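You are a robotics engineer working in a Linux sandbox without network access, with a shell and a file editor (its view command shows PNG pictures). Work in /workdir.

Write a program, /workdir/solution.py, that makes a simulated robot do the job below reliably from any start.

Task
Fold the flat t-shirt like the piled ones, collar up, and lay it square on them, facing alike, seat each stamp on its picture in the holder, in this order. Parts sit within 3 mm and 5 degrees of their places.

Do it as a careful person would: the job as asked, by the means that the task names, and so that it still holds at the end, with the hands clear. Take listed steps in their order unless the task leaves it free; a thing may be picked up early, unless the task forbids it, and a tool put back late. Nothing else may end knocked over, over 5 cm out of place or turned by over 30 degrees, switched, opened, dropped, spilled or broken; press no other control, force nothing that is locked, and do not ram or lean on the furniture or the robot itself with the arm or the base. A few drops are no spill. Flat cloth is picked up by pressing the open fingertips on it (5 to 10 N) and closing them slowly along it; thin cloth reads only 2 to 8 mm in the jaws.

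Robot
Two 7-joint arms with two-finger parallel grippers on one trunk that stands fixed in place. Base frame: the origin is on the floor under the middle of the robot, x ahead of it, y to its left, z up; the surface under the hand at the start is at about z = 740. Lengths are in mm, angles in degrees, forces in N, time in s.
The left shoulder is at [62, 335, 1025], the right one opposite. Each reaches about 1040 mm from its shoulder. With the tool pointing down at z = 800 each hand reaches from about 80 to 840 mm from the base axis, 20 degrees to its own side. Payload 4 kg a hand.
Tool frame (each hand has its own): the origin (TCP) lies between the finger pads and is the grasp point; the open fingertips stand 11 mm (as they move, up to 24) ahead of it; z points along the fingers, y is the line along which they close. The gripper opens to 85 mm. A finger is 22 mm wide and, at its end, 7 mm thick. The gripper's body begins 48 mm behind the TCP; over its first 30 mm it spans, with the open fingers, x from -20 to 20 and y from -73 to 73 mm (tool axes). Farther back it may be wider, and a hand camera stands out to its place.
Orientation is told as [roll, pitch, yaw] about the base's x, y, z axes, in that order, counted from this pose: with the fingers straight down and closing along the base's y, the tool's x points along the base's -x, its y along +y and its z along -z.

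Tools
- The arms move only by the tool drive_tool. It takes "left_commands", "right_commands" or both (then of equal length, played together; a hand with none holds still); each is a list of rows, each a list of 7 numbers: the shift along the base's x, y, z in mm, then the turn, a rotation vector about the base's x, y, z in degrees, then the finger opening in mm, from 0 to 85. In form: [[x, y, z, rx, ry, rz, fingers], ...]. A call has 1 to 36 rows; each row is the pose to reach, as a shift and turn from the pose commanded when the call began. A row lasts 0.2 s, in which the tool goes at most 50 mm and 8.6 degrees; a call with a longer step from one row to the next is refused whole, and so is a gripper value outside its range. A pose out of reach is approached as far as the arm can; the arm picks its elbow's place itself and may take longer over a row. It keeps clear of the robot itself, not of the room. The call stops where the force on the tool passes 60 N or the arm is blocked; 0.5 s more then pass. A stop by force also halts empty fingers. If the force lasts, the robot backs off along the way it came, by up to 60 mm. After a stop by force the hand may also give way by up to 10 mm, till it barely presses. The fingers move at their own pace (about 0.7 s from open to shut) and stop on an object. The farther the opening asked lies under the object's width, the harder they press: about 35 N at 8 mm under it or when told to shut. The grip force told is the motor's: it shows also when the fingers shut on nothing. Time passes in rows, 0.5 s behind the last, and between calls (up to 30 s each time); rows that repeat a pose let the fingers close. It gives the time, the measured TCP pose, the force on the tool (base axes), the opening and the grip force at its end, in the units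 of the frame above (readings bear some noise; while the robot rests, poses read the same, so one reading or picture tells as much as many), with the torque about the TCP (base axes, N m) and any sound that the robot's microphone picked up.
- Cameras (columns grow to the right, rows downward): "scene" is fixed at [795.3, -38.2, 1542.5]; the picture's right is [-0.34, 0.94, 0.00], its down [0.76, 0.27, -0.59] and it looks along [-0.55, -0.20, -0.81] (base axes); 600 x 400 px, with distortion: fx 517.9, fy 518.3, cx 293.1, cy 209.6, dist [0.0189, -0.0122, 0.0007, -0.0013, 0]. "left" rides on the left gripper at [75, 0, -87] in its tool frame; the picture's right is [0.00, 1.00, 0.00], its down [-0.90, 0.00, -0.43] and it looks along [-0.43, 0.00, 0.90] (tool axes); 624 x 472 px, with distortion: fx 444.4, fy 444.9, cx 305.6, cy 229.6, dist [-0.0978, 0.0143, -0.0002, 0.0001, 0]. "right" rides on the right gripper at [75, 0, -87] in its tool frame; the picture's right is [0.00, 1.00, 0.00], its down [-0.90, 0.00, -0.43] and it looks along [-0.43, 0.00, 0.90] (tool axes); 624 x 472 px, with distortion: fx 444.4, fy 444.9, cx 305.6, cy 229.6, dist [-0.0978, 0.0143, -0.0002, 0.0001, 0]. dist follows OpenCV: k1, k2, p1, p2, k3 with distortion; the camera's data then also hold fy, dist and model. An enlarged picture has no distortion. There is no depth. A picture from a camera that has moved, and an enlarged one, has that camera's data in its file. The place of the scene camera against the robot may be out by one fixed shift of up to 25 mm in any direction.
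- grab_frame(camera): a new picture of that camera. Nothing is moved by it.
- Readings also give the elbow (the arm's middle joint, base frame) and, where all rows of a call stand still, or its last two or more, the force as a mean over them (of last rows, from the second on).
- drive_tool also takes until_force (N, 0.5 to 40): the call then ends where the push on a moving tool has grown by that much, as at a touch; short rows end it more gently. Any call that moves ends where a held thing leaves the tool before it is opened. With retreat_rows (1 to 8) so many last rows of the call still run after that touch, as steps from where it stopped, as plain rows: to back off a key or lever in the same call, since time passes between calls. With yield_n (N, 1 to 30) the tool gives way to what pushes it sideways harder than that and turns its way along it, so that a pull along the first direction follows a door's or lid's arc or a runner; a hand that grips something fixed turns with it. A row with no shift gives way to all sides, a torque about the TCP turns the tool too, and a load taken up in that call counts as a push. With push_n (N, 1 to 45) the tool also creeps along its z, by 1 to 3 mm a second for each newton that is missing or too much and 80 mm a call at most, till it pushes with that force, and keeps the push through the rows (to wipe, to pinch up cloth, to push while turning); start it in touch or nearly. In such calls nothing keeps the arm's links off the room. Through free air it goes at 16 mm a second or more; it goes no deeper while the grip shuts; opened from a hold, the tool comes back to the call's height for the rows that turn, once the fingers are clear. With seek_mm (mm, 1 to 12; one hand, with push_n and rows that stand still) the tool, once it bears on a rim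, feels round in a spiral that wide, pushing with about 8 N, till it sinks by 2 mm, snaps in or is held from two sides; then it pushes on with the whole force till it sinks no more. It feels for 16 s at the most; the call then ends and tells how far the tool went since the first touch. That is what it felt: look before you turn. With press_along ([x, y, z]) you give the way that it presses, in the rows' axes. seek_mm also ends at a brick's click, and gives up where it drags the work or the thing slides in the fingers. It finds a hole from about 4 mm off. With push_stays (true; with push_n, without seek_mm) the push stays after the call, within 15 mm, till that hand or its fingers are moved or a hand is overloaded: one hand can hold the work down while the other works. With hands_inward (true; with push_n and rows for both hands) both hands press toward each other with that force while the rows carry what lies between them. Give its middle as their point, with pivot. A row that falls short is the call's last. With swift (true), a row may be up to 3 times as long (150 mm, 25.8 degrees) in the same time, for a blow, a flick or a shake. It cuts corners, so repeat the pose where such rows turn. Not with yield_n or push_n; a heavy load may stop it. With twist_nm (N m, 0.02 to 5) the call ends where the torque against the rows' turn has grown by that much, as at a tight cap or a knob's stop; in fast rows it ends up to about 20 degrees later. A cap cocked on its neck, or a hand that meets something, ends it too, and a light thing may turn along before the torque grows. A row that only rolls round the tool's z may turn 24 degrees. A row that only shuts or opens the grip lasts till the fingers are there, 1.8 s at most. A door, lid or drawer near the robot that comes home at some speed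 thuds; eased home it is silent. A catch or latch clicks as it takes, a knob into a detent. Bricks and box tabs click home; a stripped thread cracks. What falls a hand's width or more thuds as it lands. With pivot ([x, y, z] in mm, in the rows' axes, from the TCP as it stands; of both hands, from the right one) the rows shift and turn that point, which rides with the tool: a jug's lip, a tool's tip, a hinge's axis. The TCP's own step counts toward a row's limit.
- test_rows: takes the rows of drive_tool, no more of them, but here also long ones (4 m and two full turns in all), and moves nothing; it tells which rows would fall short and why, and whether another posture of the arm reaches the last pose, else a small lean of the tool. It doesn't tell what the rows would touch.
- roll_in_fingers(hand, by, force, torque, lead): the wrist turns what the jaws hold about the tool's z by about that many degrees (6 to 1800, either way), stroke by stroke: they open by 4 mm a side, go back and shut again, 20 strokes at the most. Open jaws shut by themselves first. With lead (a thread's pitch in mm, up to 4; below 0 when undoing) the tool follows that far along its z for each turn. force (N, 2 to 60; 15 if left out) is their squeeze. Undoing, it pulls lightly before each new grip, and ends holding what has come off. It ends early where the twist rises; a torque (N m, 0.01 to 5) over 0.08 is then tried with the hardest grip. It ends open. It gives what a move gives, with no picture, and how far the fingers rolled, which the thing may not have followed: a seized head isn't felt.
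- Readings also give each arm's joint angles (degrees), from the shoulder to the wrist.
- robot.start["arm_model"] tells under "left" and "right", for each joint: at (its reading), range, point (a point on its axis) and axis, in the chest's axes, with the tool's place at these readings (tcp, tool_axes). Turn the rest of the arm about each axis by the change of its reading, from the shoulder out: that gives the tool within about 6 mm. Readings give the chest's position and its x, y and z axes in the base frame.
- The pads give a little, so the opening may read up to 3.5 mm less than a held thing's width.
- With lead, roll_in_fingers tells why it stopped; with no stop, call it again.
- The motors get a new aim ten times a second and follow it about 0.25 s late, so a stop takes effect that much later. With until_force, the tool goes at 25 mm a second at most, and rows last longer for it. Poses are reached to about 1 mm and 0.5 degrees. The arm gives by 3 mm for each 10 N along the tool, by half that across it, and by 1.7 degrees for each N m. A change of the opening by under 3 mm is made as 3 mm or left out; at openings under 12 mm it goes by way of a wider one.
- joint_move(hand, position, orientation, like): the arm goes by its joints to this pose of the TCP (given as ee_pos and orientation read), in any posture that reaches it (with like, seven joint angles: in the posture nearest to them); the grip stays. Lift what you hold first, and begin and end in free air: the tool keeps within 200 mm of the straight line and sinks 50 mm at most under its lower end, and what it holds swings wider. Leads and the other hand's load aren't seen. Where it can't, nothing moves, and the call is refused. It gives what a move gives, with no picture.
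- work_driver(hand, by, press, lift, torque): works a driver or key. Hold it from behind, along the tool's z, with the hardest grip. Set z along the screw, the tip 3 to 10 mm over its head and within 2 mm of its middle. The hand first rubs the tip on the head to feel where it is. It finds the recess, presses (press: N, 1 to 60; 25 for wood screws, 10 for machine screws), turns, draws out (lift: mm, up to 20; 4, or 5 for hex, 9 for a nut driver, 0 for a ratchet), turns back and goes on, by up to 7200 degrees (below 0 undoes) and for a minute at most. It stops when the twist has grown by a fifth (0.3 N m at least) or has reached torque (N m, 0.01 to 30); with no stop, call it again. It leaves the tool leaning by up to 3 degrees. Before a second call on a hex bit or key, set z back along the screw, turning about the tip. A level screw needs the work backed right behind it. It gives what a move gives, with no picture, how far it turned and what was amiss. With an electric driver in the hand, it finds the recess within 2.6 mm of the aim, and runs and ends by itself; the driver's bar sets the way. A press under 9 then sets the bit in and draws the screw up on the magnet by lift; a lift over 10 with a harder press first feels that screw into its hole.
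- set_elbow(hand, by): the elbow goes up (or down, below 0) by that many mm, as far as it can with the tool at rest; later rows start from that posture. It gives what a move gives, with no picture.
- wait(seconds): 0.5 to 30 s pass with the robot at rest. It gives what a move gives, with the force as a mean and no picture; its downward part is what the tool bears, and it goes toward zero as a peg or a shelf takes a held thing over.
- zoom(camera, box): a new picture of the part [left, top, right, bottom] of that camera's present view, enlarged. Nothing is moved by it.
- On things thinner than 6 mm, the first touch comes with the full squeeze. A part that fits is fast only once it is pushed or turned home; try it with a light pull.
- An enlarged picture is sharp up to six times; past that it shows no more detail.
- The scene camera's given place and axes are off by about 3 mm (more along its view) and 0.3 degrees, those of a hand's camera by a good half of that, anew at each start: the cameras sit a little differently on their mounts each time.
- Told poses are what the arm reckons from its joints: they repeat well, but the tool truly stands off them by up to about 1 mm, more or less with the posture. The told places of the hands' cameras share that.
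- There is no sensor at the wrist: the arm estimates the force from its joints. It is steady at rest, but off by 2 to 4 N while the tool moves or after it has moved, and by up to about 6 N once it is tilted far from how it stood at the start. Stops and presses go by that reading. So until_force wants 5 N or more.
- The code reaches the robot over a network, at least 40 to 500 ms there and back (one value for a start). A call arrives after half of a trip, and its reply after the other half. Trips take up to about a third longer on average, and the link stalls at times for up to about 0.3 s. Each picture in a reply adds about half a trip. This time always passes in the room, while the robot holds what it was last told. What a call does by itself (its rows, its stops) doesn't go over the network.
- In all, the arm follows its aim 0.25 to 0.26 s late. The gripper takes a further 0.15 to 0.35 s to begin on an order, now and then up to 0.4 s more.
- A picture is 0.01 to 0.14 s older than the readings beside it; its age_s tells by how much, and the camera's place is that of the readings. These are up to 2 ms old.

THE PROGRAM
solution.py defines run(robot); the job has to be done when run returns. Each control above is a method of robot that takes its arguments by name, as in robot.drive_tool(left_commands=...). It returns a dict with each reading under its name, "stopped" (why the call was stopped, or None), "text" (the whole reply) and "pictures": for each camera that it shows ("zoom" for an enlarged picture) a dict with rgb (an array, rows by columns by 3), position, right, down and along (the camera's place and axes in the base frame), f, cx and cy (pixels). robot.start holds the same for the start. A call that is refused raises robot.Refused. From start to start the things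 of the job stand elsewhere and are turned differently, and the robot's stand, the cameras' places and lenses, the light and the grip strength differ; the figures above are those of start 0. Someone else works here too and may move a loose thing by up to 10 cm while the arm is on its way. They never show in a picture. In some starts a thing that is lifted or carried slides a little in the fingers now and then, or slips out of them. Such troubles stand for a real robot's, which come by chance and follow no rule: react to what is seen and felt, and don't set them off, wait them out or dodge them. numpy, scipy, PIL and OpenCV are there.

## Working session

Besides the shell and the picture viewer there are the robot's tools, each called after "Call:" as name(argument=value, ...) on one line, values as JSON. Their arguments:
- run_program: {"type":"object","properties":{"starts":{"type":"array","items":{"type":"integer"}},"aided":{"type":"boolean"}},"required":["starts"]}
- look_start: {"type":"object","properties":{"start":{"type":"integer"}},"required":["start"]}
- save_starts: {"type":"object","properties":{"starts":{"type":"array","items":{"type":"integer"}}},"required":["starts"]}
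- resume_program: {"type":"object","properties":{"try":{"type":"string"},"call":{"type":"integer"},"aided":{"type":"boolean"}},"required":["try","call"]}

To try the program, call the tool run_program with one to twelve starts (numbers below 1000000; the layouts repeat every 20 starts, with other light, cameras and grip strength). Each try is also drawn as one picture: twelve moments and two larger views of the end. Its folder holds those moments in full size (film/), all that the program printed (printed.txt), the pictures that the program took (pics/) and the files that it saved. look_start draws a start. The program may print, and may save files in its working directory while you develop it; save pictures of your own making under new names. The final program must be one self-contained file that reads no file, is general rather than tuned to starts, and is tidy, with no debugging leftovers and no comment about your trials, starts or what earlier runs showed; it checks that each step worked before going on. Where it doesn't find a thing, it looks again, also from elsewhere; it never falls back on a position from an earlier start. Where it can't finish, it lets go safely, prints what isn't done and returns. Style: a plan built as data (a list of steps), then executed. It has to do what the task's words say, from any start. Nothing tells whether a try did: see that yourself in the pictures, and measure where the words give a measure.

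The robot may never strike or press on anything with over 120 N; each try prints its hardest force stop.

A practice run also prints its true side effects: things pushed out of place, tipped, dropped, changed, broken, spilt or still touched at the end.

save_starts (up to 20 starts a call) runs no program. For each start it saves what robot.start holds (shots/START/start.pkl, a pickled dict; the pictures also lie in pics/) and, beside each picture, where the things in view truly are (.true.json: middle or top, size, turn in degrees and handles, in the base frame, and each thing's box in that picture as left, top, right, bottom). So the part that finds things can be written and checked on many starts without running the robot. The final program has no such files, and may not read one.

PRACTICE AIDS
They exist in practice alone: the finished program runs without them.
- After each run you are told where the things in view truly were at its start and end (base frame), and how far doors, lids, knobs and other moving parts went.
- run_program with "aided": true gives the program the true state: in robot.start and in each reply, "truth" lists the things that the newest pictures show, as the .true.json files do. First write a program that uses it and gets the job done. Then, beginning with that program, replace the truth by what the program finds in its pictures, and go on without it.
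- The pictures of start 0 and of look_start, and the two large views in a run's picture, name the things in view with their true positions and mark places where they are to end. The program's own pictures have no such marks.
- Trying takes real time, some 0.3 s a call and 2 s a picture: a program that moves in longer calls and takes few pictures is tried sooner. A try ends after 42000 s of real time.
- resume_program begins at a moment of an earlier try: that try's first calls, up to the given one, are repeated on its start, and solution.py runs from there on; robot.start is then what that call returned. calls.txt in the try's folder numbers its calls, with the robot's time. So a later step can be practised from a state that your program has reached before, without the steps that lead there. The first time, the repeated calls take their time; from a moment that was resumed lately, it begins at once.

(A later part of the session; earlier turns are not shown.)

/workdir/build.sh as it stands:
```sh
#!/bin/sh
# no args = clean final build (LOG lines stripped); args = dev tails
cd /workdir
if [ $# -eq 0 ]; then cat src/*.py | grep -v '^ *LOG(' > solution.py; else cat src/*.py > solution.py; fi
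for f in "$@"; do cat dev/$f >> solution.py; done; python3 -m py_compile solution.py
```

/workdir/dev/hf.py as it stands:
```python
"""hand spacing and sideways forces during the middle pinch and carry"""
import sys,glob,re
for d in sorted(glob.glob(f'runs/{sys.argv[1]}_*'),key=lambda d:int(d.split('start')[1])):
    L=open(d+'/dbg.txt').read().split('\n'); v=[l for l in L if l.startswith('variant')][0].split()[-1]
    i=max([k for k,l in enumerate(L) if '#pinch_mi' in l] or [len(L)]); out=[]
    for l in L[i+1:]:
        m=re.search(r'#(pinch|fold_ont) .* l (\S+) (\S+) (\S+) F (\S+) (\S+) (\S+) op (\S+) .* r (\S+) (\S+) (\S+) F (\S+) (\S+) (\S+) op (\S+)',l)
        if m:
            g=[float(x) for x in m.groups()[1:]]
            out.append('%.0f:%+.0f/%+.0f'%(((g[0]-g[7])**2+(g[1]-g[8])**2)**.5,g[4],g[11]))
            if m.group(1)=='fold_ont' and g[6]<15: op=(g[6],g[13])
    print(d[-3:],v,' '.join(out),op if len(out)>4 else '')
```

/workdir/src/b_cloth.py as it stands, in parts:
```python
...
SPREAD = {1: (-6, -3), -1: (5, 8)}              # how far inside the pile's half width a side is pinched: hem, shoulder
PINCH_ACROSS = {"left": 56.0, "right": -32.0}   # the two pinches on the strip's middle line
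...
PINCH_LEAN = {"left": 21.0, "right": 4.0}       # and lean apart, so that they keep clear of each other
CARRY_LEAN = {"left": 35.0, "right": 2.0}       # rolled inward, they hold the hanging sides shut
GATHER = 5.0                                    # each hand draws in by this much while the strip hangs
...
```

Call:
run_program(starts=[268,271,277,275,257,267,270,256,12,255,262,284], aided=true)

```text
start 268: the program ran to its end; ended at 136 s after 60 calls; force stops 0; side effects: none; picture: runs/037_start268/film.png
truly, at the start (base frame, mm): stamped yellow t-shirt middle [481.0, 70.0, 742.0], its own corners (two of the hem, then the upper outer ends) [[249.0, 237.0, 742.0], [250.0, -96.0, 742.0], [596.0, -182.0, 743.0], [596.0, 323.0, 743.0]], the middle of its top edge [684.0, 70.0, 742.0], 100% lying open; wooden coffee stamp middle [246.0, -189.0, 749.0], turned -91.0 degrees; wooden cup stamp middle [349.0, -174.0, 749.0], turned -61.0 degrees; wooden steam stamp middle [450.0, -151.0, 749.0], turned -95.0 degrees; folded yellow t-shirt middle [358.0, -347.0, 771.0], turned -94.0 degrees; folded yellow t-shirt middle [368.0, -348.0, 750.0], turned -97.0 degrees; blue stamp holder middle [560.0, -350.0, 747.0], turned -90.0 degrees; brown ink cube middle [670.0, -400.0, 749.0], turned -90.0 degrees
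truly, at the end (base frame, mm): stamped yellow t-shirt middle [361.0, -344.0, 794.0], its own corners (two of the hem, then the upper outer ends) [[471.0, -314.0, 789.0], [454.0, -380.0, 793.0], [415.0, -291.0, 795.0], [398.0, -380.0, 794.0]], the middle of its top edge [470.0, -356.0, 787.0], 26% lying open; wooden coffee stamp middle [246.0, -189.0, 749.0], turned -91.0 degrees; wooden cup stamp middle [349.0, -174.0, 749.0], turned -61.0 degrees; wooden steam stamp middle [450.0, -151.0, 749.0], turned -95.0 degrees; folded yellow t-shirt middle [358.0, -347.0, 771.0], turned -94.0 degrees; folded yellow t-shirt middle [368.0, -348.0, 750.0], turned -97.0 degrees; blue stamp holder middle [560.0, -350.0, 747.0], turned -90.0 degrees; brown ink cube middle [670.0, -400.0, 749.0], turned -90.0 degrees
laid shirt: edges within 9 mm and size within 6 mm of the pile's, collar 1 mm off its middle

start 271: the program ran to its end; ended at 135 s after 62 calls; force stops 0; side effects: none; picture: runs/037_start271/film.png
truly, at the start (base frame, mm): stamped yellow t-shirt middle [481.0, 20.0, 742.0], its own corners (two of the hem, then the upper outer ends) [[249.0, 187.0, 742.0], [250.0, -146.0, 742.0], [596.0, -232.0, 743.0], [596.0, 273.0, 743.0]], the middle of its top edge [684.0, 20.0, 742.0], 100% lying open; wooden coffee stamp middle [288.0, -182.0, 749.0], turned -112.0 degrees; wooden cup stamp middle [368.0, -222.0, 749.0], turned -92.0 degrees; wooden steam stamp middle [451.0, -185.0, 749.0], turned -74.0 degrees; folded yellow t-shirt middle [355.0, -395.0, 771.0], turned -93.0 degrees; folded yellow t-shirt middle [365.0, -395.0, 750.0], turned -96.0 degrees; blue stamp holder middle [560.0, -400.0, 747.0], turned -90.0 degrees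; brown ink cube middle [670.0, -450.0, 749.0], turned -90.0 degrees
truly, at the end (base frame, mm): stamped yellow t-shirt middle [353.0, -390.0, 796.0], its own corners (two of the hem, then the upper outer ends) [[448.0, -394.0, 792.0], [437.0, -420.0, 790.0], [406.0, -338.0, 801.0], [401.0, -430.0, 794.0]], the middle of its top edge [462.0, -388.0, 785.0], 25% lying open; wooden coffee stamp middle [288.0, -182.0, 749.0], turned -112.0 degrees; wooden cup stamp middle [368.0, -222.0, 749.0], turned -92.0 degrees; wooden steam stamp middle [451.0, -185.0, 749.0], turned -74.0 degrees; folded yellow t-shirt middle [355.0, -395.0, 771.0], turned -93.0 degrees; folded yellow t-shirt middle [365.0, -395.0, 750.0], turned -96.0 degrees; blue stamp holder middle [560.0, -400.0, 747.0], turned -90.0 degrees; brown ink cube middle [670.0, -450.0, 749.0], turned -90.0 degrees
laid shirt: edges within 10 mm and size within 8 mm of the pile's, collar 9 mm off its middle

start 277: the program ran to its end; ended at 151 s after 58 calls; force stops 0; side effects: none; picture: runs/037_start277/film.png
truly, at the start (base frame, mm): stamped yellow t-shirt middle [539.0, 114.0, 742.0], its own corners (two of the hem, then the upper outer ends) [[306.0, 279.0, 742.0], [309.0, -54.0, 742.0], [656.0, -137.0, 743.0], [652.0, 367.0, 743.0]], the middle of its top edge [742.0, 115.0, 742.0], 100% lying open; wooden coffee stamp middle [343.0, -136.0, 749.0], turned -94.0 degrees; wooden cup stamp middle [422.0, -149.0, 749.0], turned -99.0 degrees; wooden steam stamp middle [521.0, -195.0, 749.0], turned -83.0 degrees; folded yellow t-shirt middle [465.0, -352.0, 771.0], turned -91.0 degrees; folded yellow t-shirt middle [475.0, -350.0, 750.0], turned -94.0 degrees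; blue stamp holder middle [660.0, -350.0, 747.0], turned -90.0 degrees; brown ink cube middle [770.0, -400.0, 749.0], turned -90.0 degrees
truly, at the end (base frame, mm): stamped yellow t-shirt middle [465.0, -354.0, 795.0], its own corners (two of the hem, then the upper outer ends) [[572.0, -296.0, 786.0], [564.0, -397.0, 789.0], [510.0, -301.0, 800.0], [502.0, -359.0, 793.0]], the middle of its top edge [576.0, -356.0, 783.0], 27% lying open; wooden coffee stamp middle [343.0, -136.0, 749.0], turned -94.0 degrees; wooden cup stamp middle [422.0, -149.0, 749.0], turned -99.0 degrees; wooden steam stamp middle [521.0, -195.0, 749.0], turned -83.0 degrees; folded yellow t-shirt middle [465.0, -352.0, 771.0], turned -91.0 degrees; folded yellow t-shirt middle [475.0, -350.0, 750.0], turned -94.0 degrees; blue stamp holder middle [660.0, -350.0, 747.0], turned -90.0 degrees; brown ink cube middle [770.0, -400.0, 749.0], turned -90.0 degrees
laid shirt: edges within 10 mm and size within 13 mm of the pile's, collar 8 mm off its middle

start 275: the program ran to its end; ended at 129 s after 62 calls; force stops 0; side effects: none; picture: runs/037_start275/film.png
truly, at the start (base frame, mm): stamped yellow t-shirt middle [465.0, 82.0, 742.0], its own corners (two of the hem, then the upper outer ends) [[219.0, 226.0, 742.0], [250.0, -105.0, 742.0], [601.0, -159.0, 743.0], [556.0, 343.0, 743.0]], the middle of its top edge [667.0, 100.0, 742.0], 100% lying open; wooden coffee stamp middle [256.0, -214.0, 749.0], turned -87.0 degrees; wooden cup stamp middle [361.0, -210.0, 749.0], turned -103.0 degrees; wooden steam stamp middle [461.0, -181.0, 749.0], turned -89.0 degrees; folded yellow t-shirt middle [365.0, -405.0, 771.0], turned -89.0 degrees; folded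 yellow t-shirt middle [375.0, -400.0, 750.0], turned -91.0 degrees; blue stamp holder middle [560.0, -400.0, 747.0], turned -90.0 degrees; brown ink cube middle [670.0, -450.0, 749.0], turned -90.0 degrees
truly, at the end (base frame, mm): stamped yellow t-shirt middle [362.0, -410.0, 794.0], its own corners (two of the hem, then the upper outer ends) [[465.0, -351.0, 787.0], [464.0, -442.0, 788.0], [421.0, -403.0, 787.0], [405.0, -433.0, 790.0]], the middle of its top edge [475.0, -409.0, 784.0], 28% lying open; wooden coffee stamp middle [256.0, -214.0, 749.0], turned -87.0 degrees; wooden cup stamp middle [361.0, -210.0, 749.0], turned -103.0 degrees; wooden steam stamp middle [461.0, -181.0, 749.0], turned -89.0 degrees; folded yellow t-shirt middle [365.0, -405.0, 771.0], turned -89.0 degrees; folded yellow t-shirt middle [375.0, -400.0, 750.0], turned -91.0 degrees; blue stamp holder middle [560.0, -400.0, 747.0], turned -90.0 degrees; brown ink cube middle [670.0, -450.0, 749.0], turned -90.0 degrees
laid shirt: edges within 22 mm and size within 27 mm of the pile's, collar 4 mm off its middle
not done: the shirt is not quite square on the pile

start 257: the program ran to its end; ended at 160 s after 58 calls; force stops 0; side effects: none; picture: runs/037_start257/film.png
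truly, at the start (base frame, mm): stamped yellow t-shirt middle [539.0, 114.0, 742.0], its own corners (two of the hem, then the upper outer ends) [[306.0, 279.0, 742.0], [309.0, -54.0, 742.0], [656.0, -137.0, 743.0], [652.0, 367.0, 743.0]], the middle of its top edge [742.0, 115.0, 742.0], 100% lying open; wooden coffee stamp middle [343.0, -136.0, 749.0], turned -94.0 degrees; wooden cup stamp middle [422.0, -149.0, 749.0], turned -99.0 degrees; wooden steam stamp middle [521.0, -195.0, 749.0], turned -83.0 degrees; folded yellow t-shirt middle [465.0, -352.0, 771.0], turned -91.0 degrees; folded yellow t-shirt middle [475.0, -350.0, 750.0], turned -94.0 degrees; blue stamp holder middle [660.0, -350.0, 747.0], turned -90.0 degrees; brown ink cube middle [770.0, -400.0, 749.0], turned -90.0 degrees
truly, at the end (base frame, mm): stamped yellow t-shirt middle [462.0, -351.0, 798.0], its own corners (two of the hem, then the upper outer ends) [[566.0, -321.0, 786.0], [553.0, -386.0, 796.0], [511.0, -289.0, 803.0], [481.0, -372.0, 795.0]], the middle of its top edge [569.0, -365.0, 784.0], 25% lying open; wooden coffee stamp middle [343.0, -136.0, 749.0], turned -94.0 degrees; wooden cup stamp middle [422.0, -149.0, 749.0], turned -99.0 degrees; wooden steam stamp middle [521.0, -195.0, 749.0], turned -83.0 degrees; folded yellow t-shirt middle [465.0, -352.0, 771.0], turned -91.0 degrees; folded yellow t-shirt middle [475.0, -350.0, 750.0], turned -94.0 degrees; blue stamp holder middle [660.0, -350.0, 747.0], turned -90.0 degrees
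laid shirt: edges within 5 mm and size within 5 mm of the pile's, collar 6 mm off its middle

start 267: the program ran to its end; ended at 131 s after 58 calls; force stops 0; side effects: none; picture: runs/037_start267/film.png
truly, at the start (base frame, mm): stamped yellow t-shirt middle [516.0, 130.0, 742.0], its own corners (two of the hem, then the upper outer ends) [[276.0, 283.0, 742.0], [294.0, -49.0, 742.0], [644.0, -116.0, 743.0], [617.0, 388.0, 743.0]], the middle of its top edge [719.0, 141.0, 742.0], 100% lying open; wooden coffee stamp middle [324.0, -187.0, 749.0], turned -81.0 degrees; wooden cup stamp middle [393.0, -164.0, 749.0], turned -81.0 degrees; wooden steam stamp middle [477.0, -127.0, 749.0], turned -92.0 degrees; folded yellow t-shirt middle [390.0, -349.0, 771.0], turned -88.0 degrees; folded yellow t-shirt middle [400.0, -344.0, 750.0], turned -91.0 degrees; blue stamp holder middle [610.0, -350.0, 747.0], turned -90.0 degrees; brown ink cube middle [720.0, -400.0, 749.0], turned -90.0 degrees
truly, at the end (base frame, mm): stamped yellow t-shirt middle [389.0, -355.0, 797.0], its own corners (two of the hem, then the upper outer ends) [[492.0, -291.0, 791.0], [496.0, -365.0, 789.0], [431.0, -310.0, 806.0], [436.0, -395.0, 796.0]], the middle of its top edge [498.0, -357.0, 789.0], 25% lying open; wooden coffee stamp middle [324.0, -187.0, 749.0], turned -81.0 degrees; wooden cup stamp middle [393.0, -164.0, 749.0], turned -81.0 degrees; wooden steam stamp middle [477.0, -127.0, 749.0], turned -92.0 degrees; folded yellow t-shirt middle [390.0, -349.0, 771.0], turned -88.0 degrees; folded yellow t-shirt middle [400.0, -344.0, 750.0], turned -91.0 degrees; blue stamp holder middle [610.0, -350.0, 747.0], turned -90.0 degrees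; brown ink cube middle [720.0, -400.0, 749.0], turned -90.0 degrees
laid shirt: edges within 10 mm and size within 9 mm of the pile's, collar 2 mm off its middle

start 270: the program ran to its end; ended at 147 s after 60 calls; force stops 0; side effects: none; picture: runs/037_start270/film.png
truly, at the start (base frame, mm): stamped yellow t-shirt middle [581.0, 70.0, 742.0], its own corners (two of the hem, then the upper outer ends) [[350.0, 237.0, 742.0], [350.0, -96.0, 742.0], [696.0, -182.0, 743.0], [696.0, 322.0, 743.0]], the middle of its top edge [784.0, 70.0, 742.0], 100% lying open; wooden coffee stamp middle [348.0, -139.0, 749.0], turned -85.0 degrees; wooden cup stamp middle [425.0, -146.0, 749.0], turned -100.0 degrees; wooden steam stamp middle [543.0, -186.0, 749.0], turned -110.0 degrees; folded yellow t-shirt middle [447.0, -357.0, 771.0], turned -91.0 degrees; folded yellow t-shirt middle [457.0, -356.0, 750.0], turned -94.0 degrees; blue stamp holder middle [660.0, -350.0, 747.0], turned -90.0 degrees; brown ink cube middle [770.0, -400.0, 749.0], turned -90.0 degrees
truly, at the end (base frame, mm): stamped yellow t-shirt middle [444.0, -349.0, 794.0], its own corners (two of the hem, then the upper outer ends) [[548.0, -281.0, 791.0], [559.0, -387.0, 788.0], [461.0, -304.0, 794.0], [468.0, -408.0, 791.0]], the middle of its top edge [556.0, -337.0, 788.0], 26% lying open; wooden coffee stamp middle [348.0, -139.0, 749.0], turned -85.0 degrees; wooden cup stamp middle [425.0, -146.0, 749.0], turned -100.0 degrees; wooden steam stamp middle [543.0, -186.0, 749.0], turned -110.0 degrees; folded yellow t-shirt middle [447.0, -357.0, 771.0], turned -91.0 degrees; folded yellow t-shirt middle [457.0, -356.0, 750.0], turned -94.0 degrees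; blue stamp holder middle [660.0, -350.0, 747.0], turned -90.0 degrees; brown ink cube middle [770.0, -400.0, 749.0], turned -90.0 degrees
laid shirt: edges within 15 mm and size within 15 mm of the pile's, collar 10 mm off its middle

start 256: the program ran to its end; ended at 166 s after 60 calls; force stops 0; side effects: none; picture: runs/037_start256/film.png
truly, at the start (base frame, mm): stamped yellow t-shirt middle [518.0, 141.0, 742.0], its own corners (two of the hem, then the upper outer ends) [[290.0, 311.0, 742.0], [284.0, -21.0, 742.0], [628.0, -113.0, 743.0], [637.0, 391.0, 743.0]], the middle of its top edge [721.0, 137.0, 742.0], 100% lying open; wooden coffee stamp middle [311.0, -168.0, 749.0], turned -76.0 degrees; wooden cup stamp middle [397.0, -143.0, 749.0], turned -69.0 degrees; wooden steam stamp middle [515.0, -126.0, 749.0], turned -93.0 degrees; folded yellow t-shirt middle [396.0, -346.0, 771.0], turned -88.0 degrees; folded yellow t-shirt middle [406.0, -342.0, 750.0], turned -91.0 degrees; blue stamp holder middle [610.0, -350.0, 747.0], turned -90.0 degrees; brown ink cube middle [720.0, -400.0, 749.0], turned -90.0 degrees
truly, at the end (base frame, mm): stamped yellow t-shirt middle [399.0, -342.0, 794.0], its own corners (two of the hem, then the upper outer ends) [[494.0, -319.0, 793.0], [497.0, -357.0, 796.0], [467.0, -291.0, 801.0], [431.0, -349.0, 804.0]], the middle of its top edge [507.0, -337.0, 790.0], 27% lying open; wooden coffee stamp middle [311.0, -168.0, 749.0], turned -76.0 degrees; wooden cup stamp middle [397.0, -143.0, 749.0], turned -69.0 degrees; wooden steam stamp middle [515.0, -126.0, 749.0], turned -93.0 degrees; folded yellow t-shirt middle [396.0, -346.0, 771.0], turned -88.0 degrees; folded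 yellow t-shirt middle [406.0, -342.0, 750.0], turned -91.0 degrees; blue stamp holder middle [610.0, -350.0, 747.0], turned -90.0 degrees; brown ink cube middle [720.0, -400.0, 749.0], turned -90.0 degrees
laid shirt: edges within 13 mm and size within 16 mm of the pile's, collar 2 mm off its middle

start 12: the program ran to its end; ended at 141 s after 60 calls; force stops 0; side effects: none; picture: runs/037_start12/film.png
truly, at the start (base frame, mm): stamped yellow t-shirt middle [512.0, 135.0, 742.0], its own corners (two of the hem, then the upper outer ends) [[293.0, 317.0, 742.0], [270.0, -15.0, 742.0], [609.0, -125.0, 743.0], [644.0, 378.0, 743.0]], the middle of its top edge [714.0, 121.0, 742.0], 100% lying open; wooden coffee stamp middle [267.0, -190.0, 749.0], turned -83.0 degrees; wooden cup stamp middle [365.0, -167.0, 749.0], turned -82.0 degrees; wooden steam stamp middle [444.0, -188.0, 749.0], turned -104.0 degrees; folded yellow t-shirt middle [363.0, -362.0, 771.0], turned -90.0 degrees; blue stamp holder middle [560.0, -350.0, 747.0], turned -90.0 degrees; folded yellow t-shirt middle [373.0, -359.0, 750.0], turned -93.0 degrees; brown ink cube middle [670.0, -400.0, 749.0], turned -90.0 degrees
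truly, at the end (base frame, mm): stamped yellow t-shirt middle [361.0, -358.0, 796.0], its own corners (two of the hem, then the upper outer ends) [[457.0, -332.0, 789.0], [466.0, -397.0, 786.0], [388.0, -334.0, 803.0], [408.0, -388.0, 790.0]], the middle of its top edge [475.0, -356.0, 783.0], 27% lying open; wooden coffee stamp middle [267.0, -190.0, 749.0], turned -83.0 degrees; wooden cup stamp middle [365.0, -167.0, 749.0], turned -82.0 degrees; wooden steam stamp middle [444.0, -188.0, 749.0], turned -104.0 degrees; folded yellow t-shirt middle [363.0, -362.0, 771.0], turned -90.0 degrees; folded yellow t-shirt middle [373.0, -359.0, 750.0], turned -93.0 degrees; blue stamp holder middle [560.0, -350.0, 747.0], turned -90.0 degrees; brown ink cube middle [670.0, -400.0, 749.0], turned -90.0 degrees
laid shirt: edges within 13 mm and size within 11 mm of the pile's, collar 3 mm off its middle

start 255: the program ran to its end; ended at 144 s after 62 calls; force stops 0; side effects: none; picture: runs/037_start255/film.png
truly, at the start (base frame, mm): stamped yellow t-shirt middle [465.0, 82.0, 742.0], its own corners (two of the hem, then the upper outer ends) [[219.0, 226.0, 742.0], [250.0, -105.0, 742.0], [601.0, -159.0, 743.0], [556.0, 343.0, 743.0]], the middle of its top edge [667.0, 100.0, 742.0], 100% lying open; wooden coffee stamp middle [256.0, -214.0, 749.0], turned -87.0 degrees; wooden cup stamp middle [361.0, -210.0, 749.0], turned -103.0 degrees; wooden steam stamp middle [461.0, -181.0, 749.0], turned -89.0 degrees; blue stamp holder middle [560.0, -400.0, 747.0], turned -90.0 degrees; folded yellow t-shirt middle [365.0, -405.0, 771.0], turned -89.0 degrees; folded yellow t-shirt middle [375.0, -400.0, 750.0], turned -91.0 degrees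; brown ink cube middle [670.0, -450.0, 749.0], turned -90.0 degrees
truly, at the end (base frame, mm): stamped yellow t-shirt middle [358.0, -412.0, 795.0], its own corners (two of the hem, then the upper outer ends) [[466.0, -370.0, 798.0], [464.0, -418.0, 794.0], [392.0, -371.0, 794.0], [374.0, -470.0, 792.0]], the middle of its top edge [465.0, -408.0, 793.0], 24% lying open; wooden coffee stamp middle [256.0, -214.0, 749.0], turned -87.0 degrees; wooden cup stamp middle [361.0, -210.0, 749.0], turned -103.0 degrees; wooden steam stamp middle [461.0, -181.0, 749.0], turned -89.0 degrees; folded yellow t-shirt middle [365.0, -405.0, 771.0], turned -89.0 degrees; folded yellow t-shirt middle [375.0, -400.0, 750.0], turned -91.0 degrees; blue stamp holder middle [560.0, -400.0, 747.0], turned -90.0 degrees
laid shirt: edges within 6 mm and size within 6 mm of the pile's, collar 3 mm off its middle

start 262: the program ran to its end; ended at 123 s after 58 calls; force stops 0; side effects: none; picture: runs/037_start262/film.png
truly, at the start (base frame, mm): stamped yellow t-shirt middle [481.0, 70.0, 742.0], its own corners (two of the hem, then the upper outer ends) [[249.0, 237.0, 742.0], [250.0, -96.0, 742.0], [596.0, -182.0, 743.0], [596.0, 323.0, 743.0]], the middle of its top edge [684.0, 70.0, 742.0], 100% lying open; wooden coffee stamp middle [276.0, -163.0, 749.0], turned -91.0 degrees; wooden cup stamp middle [361.0, -182.0, 749.0], turned -90.0 degrees; wooden steam stamp middle [466.0, -166.0, 749.0], turned -100.0 degrees; blue stamp holder middle [560.0, -350.0, 747.0], turned -90.0 degrees; folded yellow t-shirt middle [359.0, -340.0, 771.0], turned -97.0 degrees; folded yellow t-shirt middle [369.0, -344.0, 750.0], turned -100.0 degrees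; brown ink cube middle [670.0, -400.0, 749.0], turned -90.0 degrees
truly, at the end (base frame, mm): stamped yellow t-shirt middle [354.0, -345.0, 796.0], its own corners (two of the hem, then the upper outer ends) [[456.0, -342.0, 791.0], [452.0, -394.0, 787.0], [408.0, -304.0, 806.0], [382.0, -386.0, 791.0]], the middle of its top edge [465.0, -363.0, 786.0], 26% lying open; wooden coffee stamp middle [276.0, -163.0, 749.0], turned -91.0 degrees; wooden cup stamp middle [361.0, -182.0, 749.0], turned -90.0 degrees; wooden steam stamp middle [466.0, -166.0, 749.0], turned -100.0 degrees; folded yellow t-shirt middle [359.0, -340.0, 771.0], turned -97.0 degrees; folded yellow t-shirt middle [369.0, -344.0, 750.0], turned -100.0 degrees; blue stamp holder middle [560.0, -350.0, 747.0], turned -90.0 degrees
laid shirt: edges within 8 mm and size within 5 mm of the pile's, collar 0 mm off its middle

start 284: the program ran to its end; ended at 138 s after 60 calls; force stops 0; side effects: none; picture: runs/037_start284/film.png
truly, at the start (base frame, mm): stamped yellow t-shirt middle [490.0, 140.0, 742.0], its own corners (two of the hem, then the upper outer ends) [[258.0, 306.0, 742.0], [259.0, -27.0, 742.0], [606.0, -112.0, 743.0], [604.0, 393.0, 743.0]], the middle of its top edge [693.0, 141.0, 742.0], 100% lying open; wooden coffee stamp middle [259.0, -128.0, 749.0], turned -92.0 degrees; wooden cup stamp middle [374.0, -185.0, 749.0], turned -91.0 degrees; wooden steam stamp middle [454.0, -160.0, 749.0], turned -83.0 degrees; blue stamp holder middle [560.0, -350.0, 747.0], turned -90.0 degrees; folded yellow t-shirt middle [359.0, -355.0, 771.0], turned -84.0 degrees; folded yellow t-shirt middle [371.0, -347.0, 750.0], turned -87.0 degrees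; brown ink cube middle [670.0, -400.0, 749.0], turned -90.0 degrees
truly, at the end (base frame, mm): stamped yellow t-shirt middle [360.0, -348.0, 796.0], its own corners (two of the hem, then the upper outer ends) [[454.0, -302.0, 783.0], [458.0, -349.0, 792.0], [419.0, -286.0, 800.0], [406.0, -396.0, 794.0]], the middle of its top edge [470.0, -343.0, 784.0], 24% lying open; wooden coffee stamp middle [259.0, -128.0, 749.0], turned -92.0 degrees; wooden cup stamp middle [374.0, -185.0, 749.0], turned -91.0 degrees; wooden steam stamp middle [454.0, -160.0, 749.0], turned -83.0 degrees; folded yellow t-shirt middle [359.0, -355.0, 771.0], turned -84.0 degrees; folded yellow t-shirt middle [371.0, -347.0, 750.0], turned -87.0 degrees; blue stamp holder middle [560.0, -350.0, 747.0], turned -90.0 degrees; brown ink cube middle [670.0, -400.0, 749.0], turned -90.0 degrees
laid shirt: edges within 10 mm and size within 4 mm of the pile's, collar 5 mm off its middle
```

```bash
cd /workdir && python3 dev/ev3.py 037; python3 dev/hf.py 037 | cut -c1-130; grep -H TRUTH runs/037_*/dbg.txt | sed 's/.*start//;s/.dbg.txt:TRUTH//'
```

```text
12   T L1 88 | L  81 R  87 W 168 | flare  15  19 | max 193 min 167 len 239 | v 104  -89 u  1 13 | col  -3 ang  3.6
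255  T L1 89 | L  86 R  74 W 161 | flare  11  24 | max 191 min 171 len 227 | v  92  -99 u -2 -0 | col   3 ang -1.4
256  T L1 88 | L  84 R  79 W 163 | flare   7  23 | max 200 min 162 len 236 | v 103  -97 u  2 13 | col   2 ang  0.8
257  T L1 80 | L  79 R  83 W 161 | flare  19   7 | max 188 min 162 len 225 | v  93  -95 u  4  5 | col  -6 ang -1.5
262  T L1 88 | L  99 R  67 W 166 | flare   3  19 | max 187 min 166 len 231 | v  88  -99 u  1  8 | col   0 ang -2.7
267  T L1 89 | L  87 R  74 W 161 | flare  21  15 | max 192 min 167 len 233 | v  91 -101 u  0 10 | col  -2 ang -2.1
268  T L1 88 | L  87 R  80 W 167 | flare  10  20 | max 190 min 161 len 234 | v  96  -94 u  2  9 | col   1 ang -0.8
270  T L1 88 | L  80 R  89 W 169 | flare   3  27 | max 190 min 163 len 241 | v 105  -84 u -1 15 | col  10 ang  3.5
271  T L1 87 | L  77 R  81 W 158 | flare   9  18 | max 192 min 161 len 232 | v 103  -90 u -1  7 | col   9 ang  0.5
275  T L1 91 | L  96 R  76 W 172 | flare  10  32 | max 213 min 179 len 235 | v  98 -114 u  0 10 | col   4 ang -2.4
277  T L1 88 | L  85 R  89 W 174 | flare  10  15 | max 197 min 174 len 230 | v  94 -102 u  4 10 | col   8 ang -1.9
284  T L1 84 | L  76 R  81 W 157 | flare  24   9 | max 188 min 158 len 230 | v 101  -86 u  4  8 | col  -5 ang  1.8
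037 mean [ 87.5  84.9  80.  164.8  11.8  19.1 193.3 166.  232.7  97.4 -95.9   1.2   8.9   1.8  -0.2]
037 sd   [2.7 6.7 6.3 5.2 6.4 6.8 6.8 5.9 4.4 5.6 7.9 1.9 3.9 5.1 2.1]
t12 T 88:+2/-2 88:+2/-1 84:+0/-1 78:+0/-1 76:+1/-1 80:+0/-2 85:+1/-0 85:+1/-0 86:+0/-2 84:+2/-1 (7.6, 7.6)
255 T 88:-2/-1 86:-2/+0 83:-2/-1 77:-2/-0 74:-1/+2 77:-2/+1 82:-2/-0 82:-1/-1 83:-2/-0 81:-1/-2 (7.6, 8.8)
256 T 88:+0/+0 88:+0/-1 84:+0/+0 78:+0/+1 76:+1/-1 82:+1/-1 84:-0/-3 84:+0/-3 84:+0/-1 85:+1/+0 (7.1, 7.1)
257 T 88:+1/-0 89:+0/-1 85:+1/-0 78:+1/-2 76:+0/-1 81:+1/-1 85:+0/-1 85:+0/-1 84:-0/+0 84:+0/-0 (6.8, 7.6)
262 T 89:+1/+1 87:+0/-0 84:+1/+2 78:+0/+0 75:+2/+1 80:+0/+1 82:+2/+1 83:+2/+0 84:+2/-0 85:+2/+0 (8.0, 8.0)
267 T 89:+0/+1 88:+1/+1 84:-0/-0 77:-0/-0 77:-1/+2 80:-1/-0 82:-2/+1 82:-2/+0 84:-1/+3 84:-2/-0 (6.2, 7.4)
268 T 88:+0/-0 87:-0/+1 84:-1/+1 78:+1/+2 76:+1/-0 79:-1/-0 83:-0/+0 83:-0/+1 83:+0/+2 85:+0/+1 (7.2, 6.8)
270 T 88:+2/+1 88:+1/+1 83:+0/-1 78:+0/-2 74:+1/+0 80:+1/-1 82:-2/-0 83:-2/-0 84:-1/+1 82:+0/-0 (8.1, 7.5)
271 T 88:-1/+1 89:-2/+1 84:-1/+1 78:-2/+0 77:-2/+2 79:-1/+2 82:-0/+1 82:-1/+1 84:-1/+1 83:-1/+0 (7.5, 7.5)
275 T 88:-0/-1 88:+0/-1 85:-0/+1 77:+0/-2 78:-1/-0 80:+0/-1 85:+1/+1 86:+2/+0 86:-1/-0 86:+0/-2 (7.1, 6.8)
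277 T 88:-1/+1 90:-3/+2 85:-3/+1 79:-1/+2 77:-1/+0 82:-1/+2 86:-1/+4 86:-2/+3 85:-1/+3 87:-1/+2 (8.0, 7.5)
284 T 88:-0/-0 88:-0/-1 84:-1/-2 78:-0/+0 75:+1/-1 80:+1/+0 84:-1/+2 85:-1/+1 83:+0/+0 84:-0/+0 (7.1, 7.6)
12 top 822.0 corners (204, 30, 49) (213, -35, 46) (135, 28, 63) (155, -26, 50) (222, 6, 43)
255 top 823.0 corners (211, 32, 58) (208, -16, 54) (137, 33, 54) (117, -66, 52) (210, -6, 53)
256 top 818.0 corners (204, 21, 53) (206, -17, 56) (178, 50, 61) (140, -7, 64) (216, 2, 50)
257 top 826.0 corners (209, 33, 46) (197, -32, 56) (153, 64, 63) (125, -20, 55) (213, -11, 44)
262 top 817.0 corners (203, 9, 51) (206, -43, 47) (151, 41, 66) (135, -44, 51) (215, -10, 46)
267 top 824.0 corners (215, 54, 51) (217, -20, 49) (153, 37, 66) (156, -48, 56) (219, -12, 49)
268 top 815.0 corners (219, 38, 49) (207, -29, 53) (162, 57, 55) (151, -33, 54) (221, -4, 47)
270 top 822.0 corners (205, 75, 51) (218, -31, 48) (119, 50, 54) (128, -54, 51) (214, 19, 48)
271 top 818.0 corners (203, 3, 52) (194, -24, 50) (157, 56, 61) (159, -36, 54) (217, 10, 45)
275 top 821.0 corners (209, 50, 47) (207, -41, 48) (164, -2, 47) (148, -31, 50) (218, -9, 44)
277 top 817.0 corners (214, 59, 46) (208, -42, 49) (152, 53, 60) (145, -6, 53) (219, -1, 43)
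284 top 822.0 corners (209, 39, 43) (209, -8, 52) (176, 59, 60) (152, -50, 54) (221, -3, 44)
```

View /workdir/dev/m.jpg

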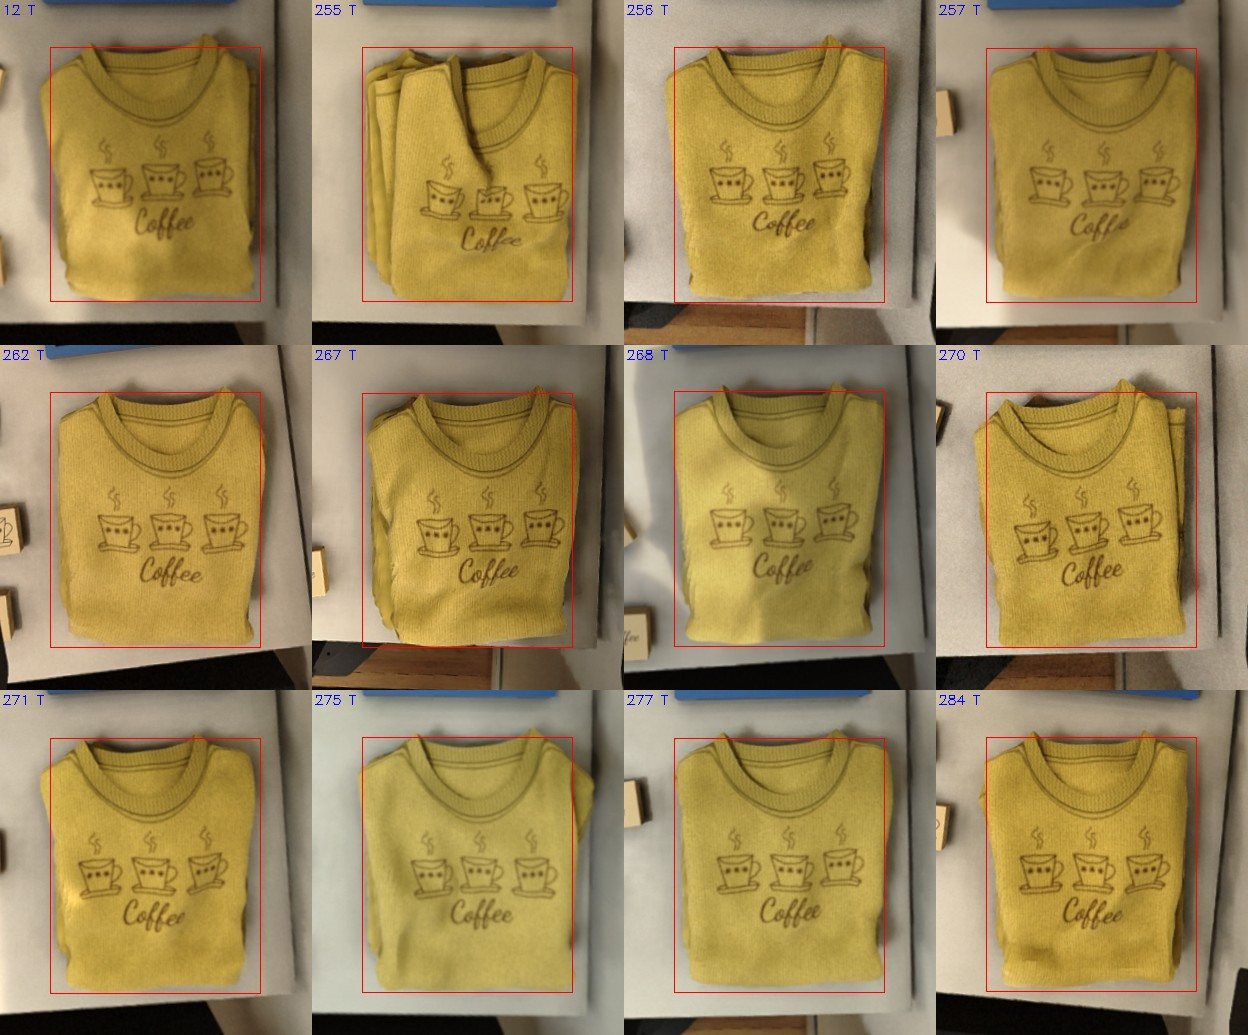

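```bash
cd /workdir; python3 - <<'E'
import cv2,glob,numpy as np,sys
sys.path.insert(0,'dev')
rows=[]
for d in ('037_start255','037_start275','037_start268'):
    z=sorted(glob.glob(f'runs/{d}/pics/*_zoom.png')); r=[]
    for k,f in enumerate(z[:3]):
        im=cv2.imread(f); h,w=im.shape[:2]
        if k<2: im=im[int(h*.25):,int(w*.1):int(w*.9)]
        im=cv2.resize(im,(480,340)); im=np.clip(im*(215/np.percentile(im,97)),0,255).astype(np.uint8); cv2.putText(im,d,(2,14),0,.5,(0,0,255),1); r.append(im)
    rows.append(np.hstack(r))
cv2.imwrite('dev/h.jpg',np.vstack(rows),[1,90])
E
grep -A12 "#pinch_mi" runs/037_start255/dbg.txt | cut -c1-130
```

```text
  #pinch_mi t106 w906 l 445 261 1017 F -2 -1 -1 op 60.1 E 141 333 1438 j7 -78 | r 425 -107 1016 F -2 -2 -1 op 60.3 E 137 -194 1416
  #pinch t108 w908 l 457 150 779 F -2 -2 -1 op 79.9 E 302 308 1368 j7 -68 | r 466 62 775 F -3 -1 -1 op 80.4 E 223 -32 1273 j7 -110
as seen left 0.009
as seen right 0.008
  #pinch t111 w923 l 457 150 749 F -2 -2 -1 op 79.9 E 328 315 1349 j7 -64 | r 466 64 745 F -2 0 -2 op 80.4 E 229 -24 1259 j7 -110 
  #pinch t116 w1101 l 458 147 747 F -1 -2 8 op 8.0 E 330 316 1347 j7 -63 | r 469 65 746 F 0 -1 8 op 9.7 E 228 -24 1259 j7 -110 
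  #fold_ont t120 w1204 l 456 144 1010 F -1 -2 -1 op 7.6 E 72 335 1445 j7 -77 | r 462 67 1004 F 0 -0 -3 op 9.7 E 101 -93 1370 j7 -1
  #fold_ont t124 w1325 l 522 -360 1015 F -2 -1 -1 op 7.6 E 218 61 1307 j7 -145 | r 525 -434 1011 F 1 2 -3 op 9.2 E 101 -306 1443 j
  #fold_ont t128 w1433 l 381 -360 868 F -1 -2 -1 op 7.6 E 247 60 1288 j7 -145 | r 381 -437 863 F 0 1 1 op 8.8 E 196 -266 1418 j7 -
  #fold_ont t130 w1504 l 298 -359 807 F -1 -2 -0 op 7.6 E 290 57 1247 j7 -143 | r 300 -441 803 F 1 -0 0 op 8.8 E 285 -243 1370 j7 
  #fold_ont t131 w1547 l 298 -359 807 F -2 -1 -0 op 26.5 E 290 56 1247 j7 -143 | r 299 -441 803 F -0 -1 -1 op 25.6 E 284 -243 1370
  #fold_ont t133 w1573 l 291 -359 845 F -1 -2 0 op 26.5 E 277 64 1268 j7 -145 | r 293 -442 841 F -2 -0 -2 op 25.6 E 247 -244 1392 
  #fold_ont t134 w1580 l 342 -359 976 F -1 -1 0 op 26.5 E 246 81 1309 j7 -150 | r 343 -440 971 F -1 -2 -1 op 25.6 E 136 -277 1435 
```

View /workdir/dev/h.jpg

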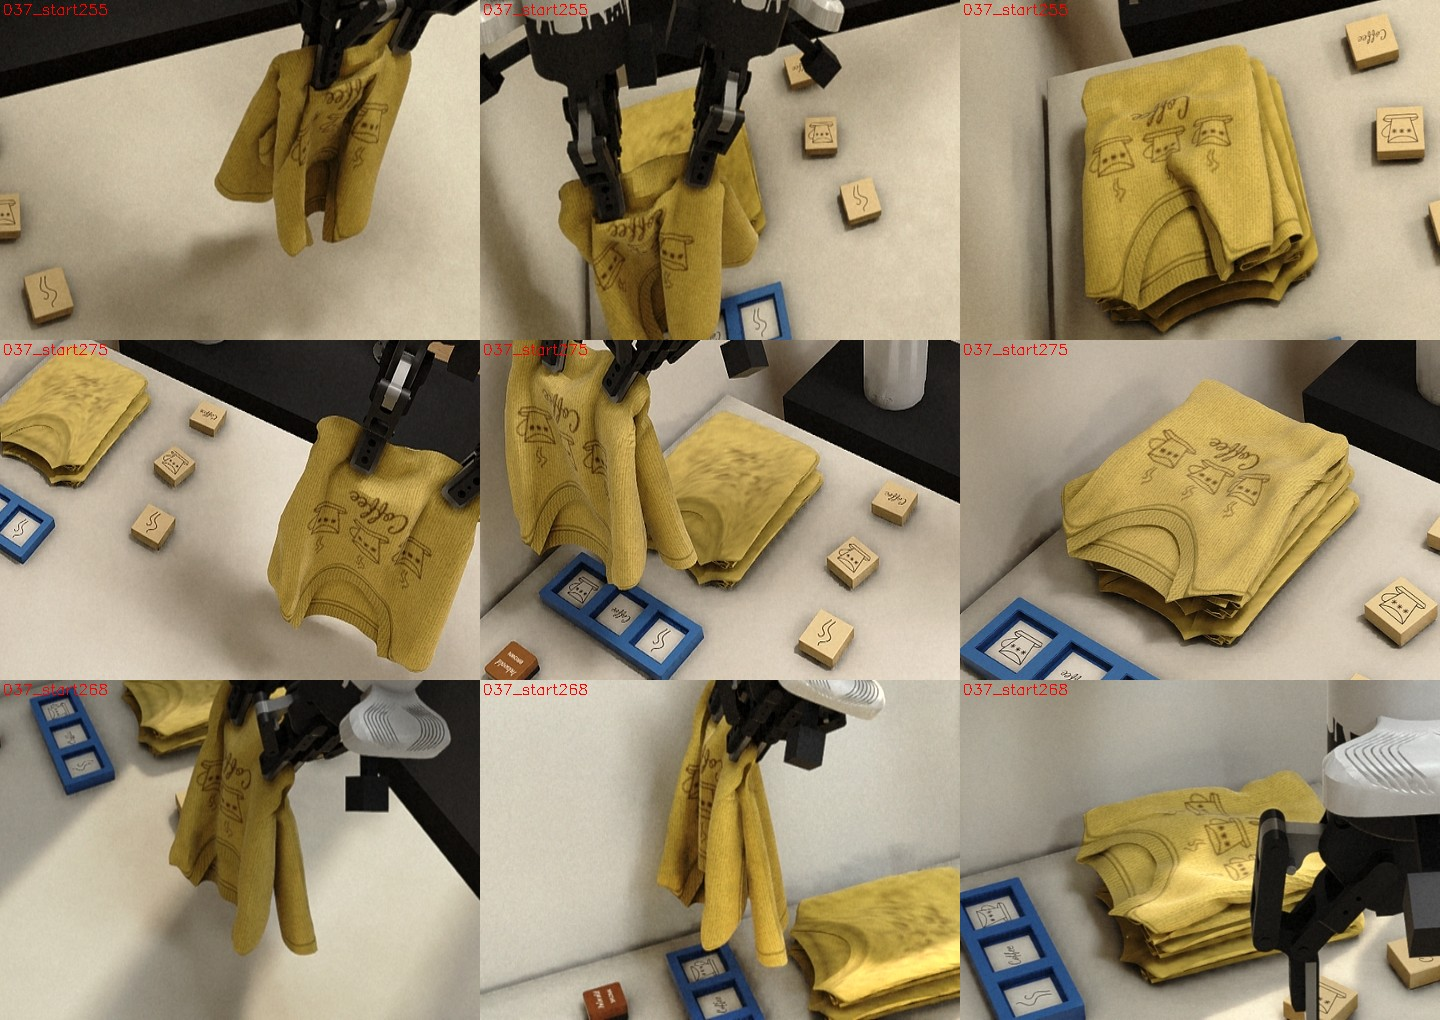

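```bash
cd /workdir && cat > dev/v.py <<'E'

KINDS=dict(U=dict(SPREAD={1:(-4,-1),-1:(7,10)},GATHER=0.,PINCH_ACROSS=dict(left=38.,right=-34.),PINCH_LEAN=dict(left=29.,right=1.),CARRY_LEAN=dict(left=32.,right=3.)))
VARIANTS={}; DEFAULT='U'
E
./build.sh dbg.py v.py t11.py
```

```text
(no output)
```

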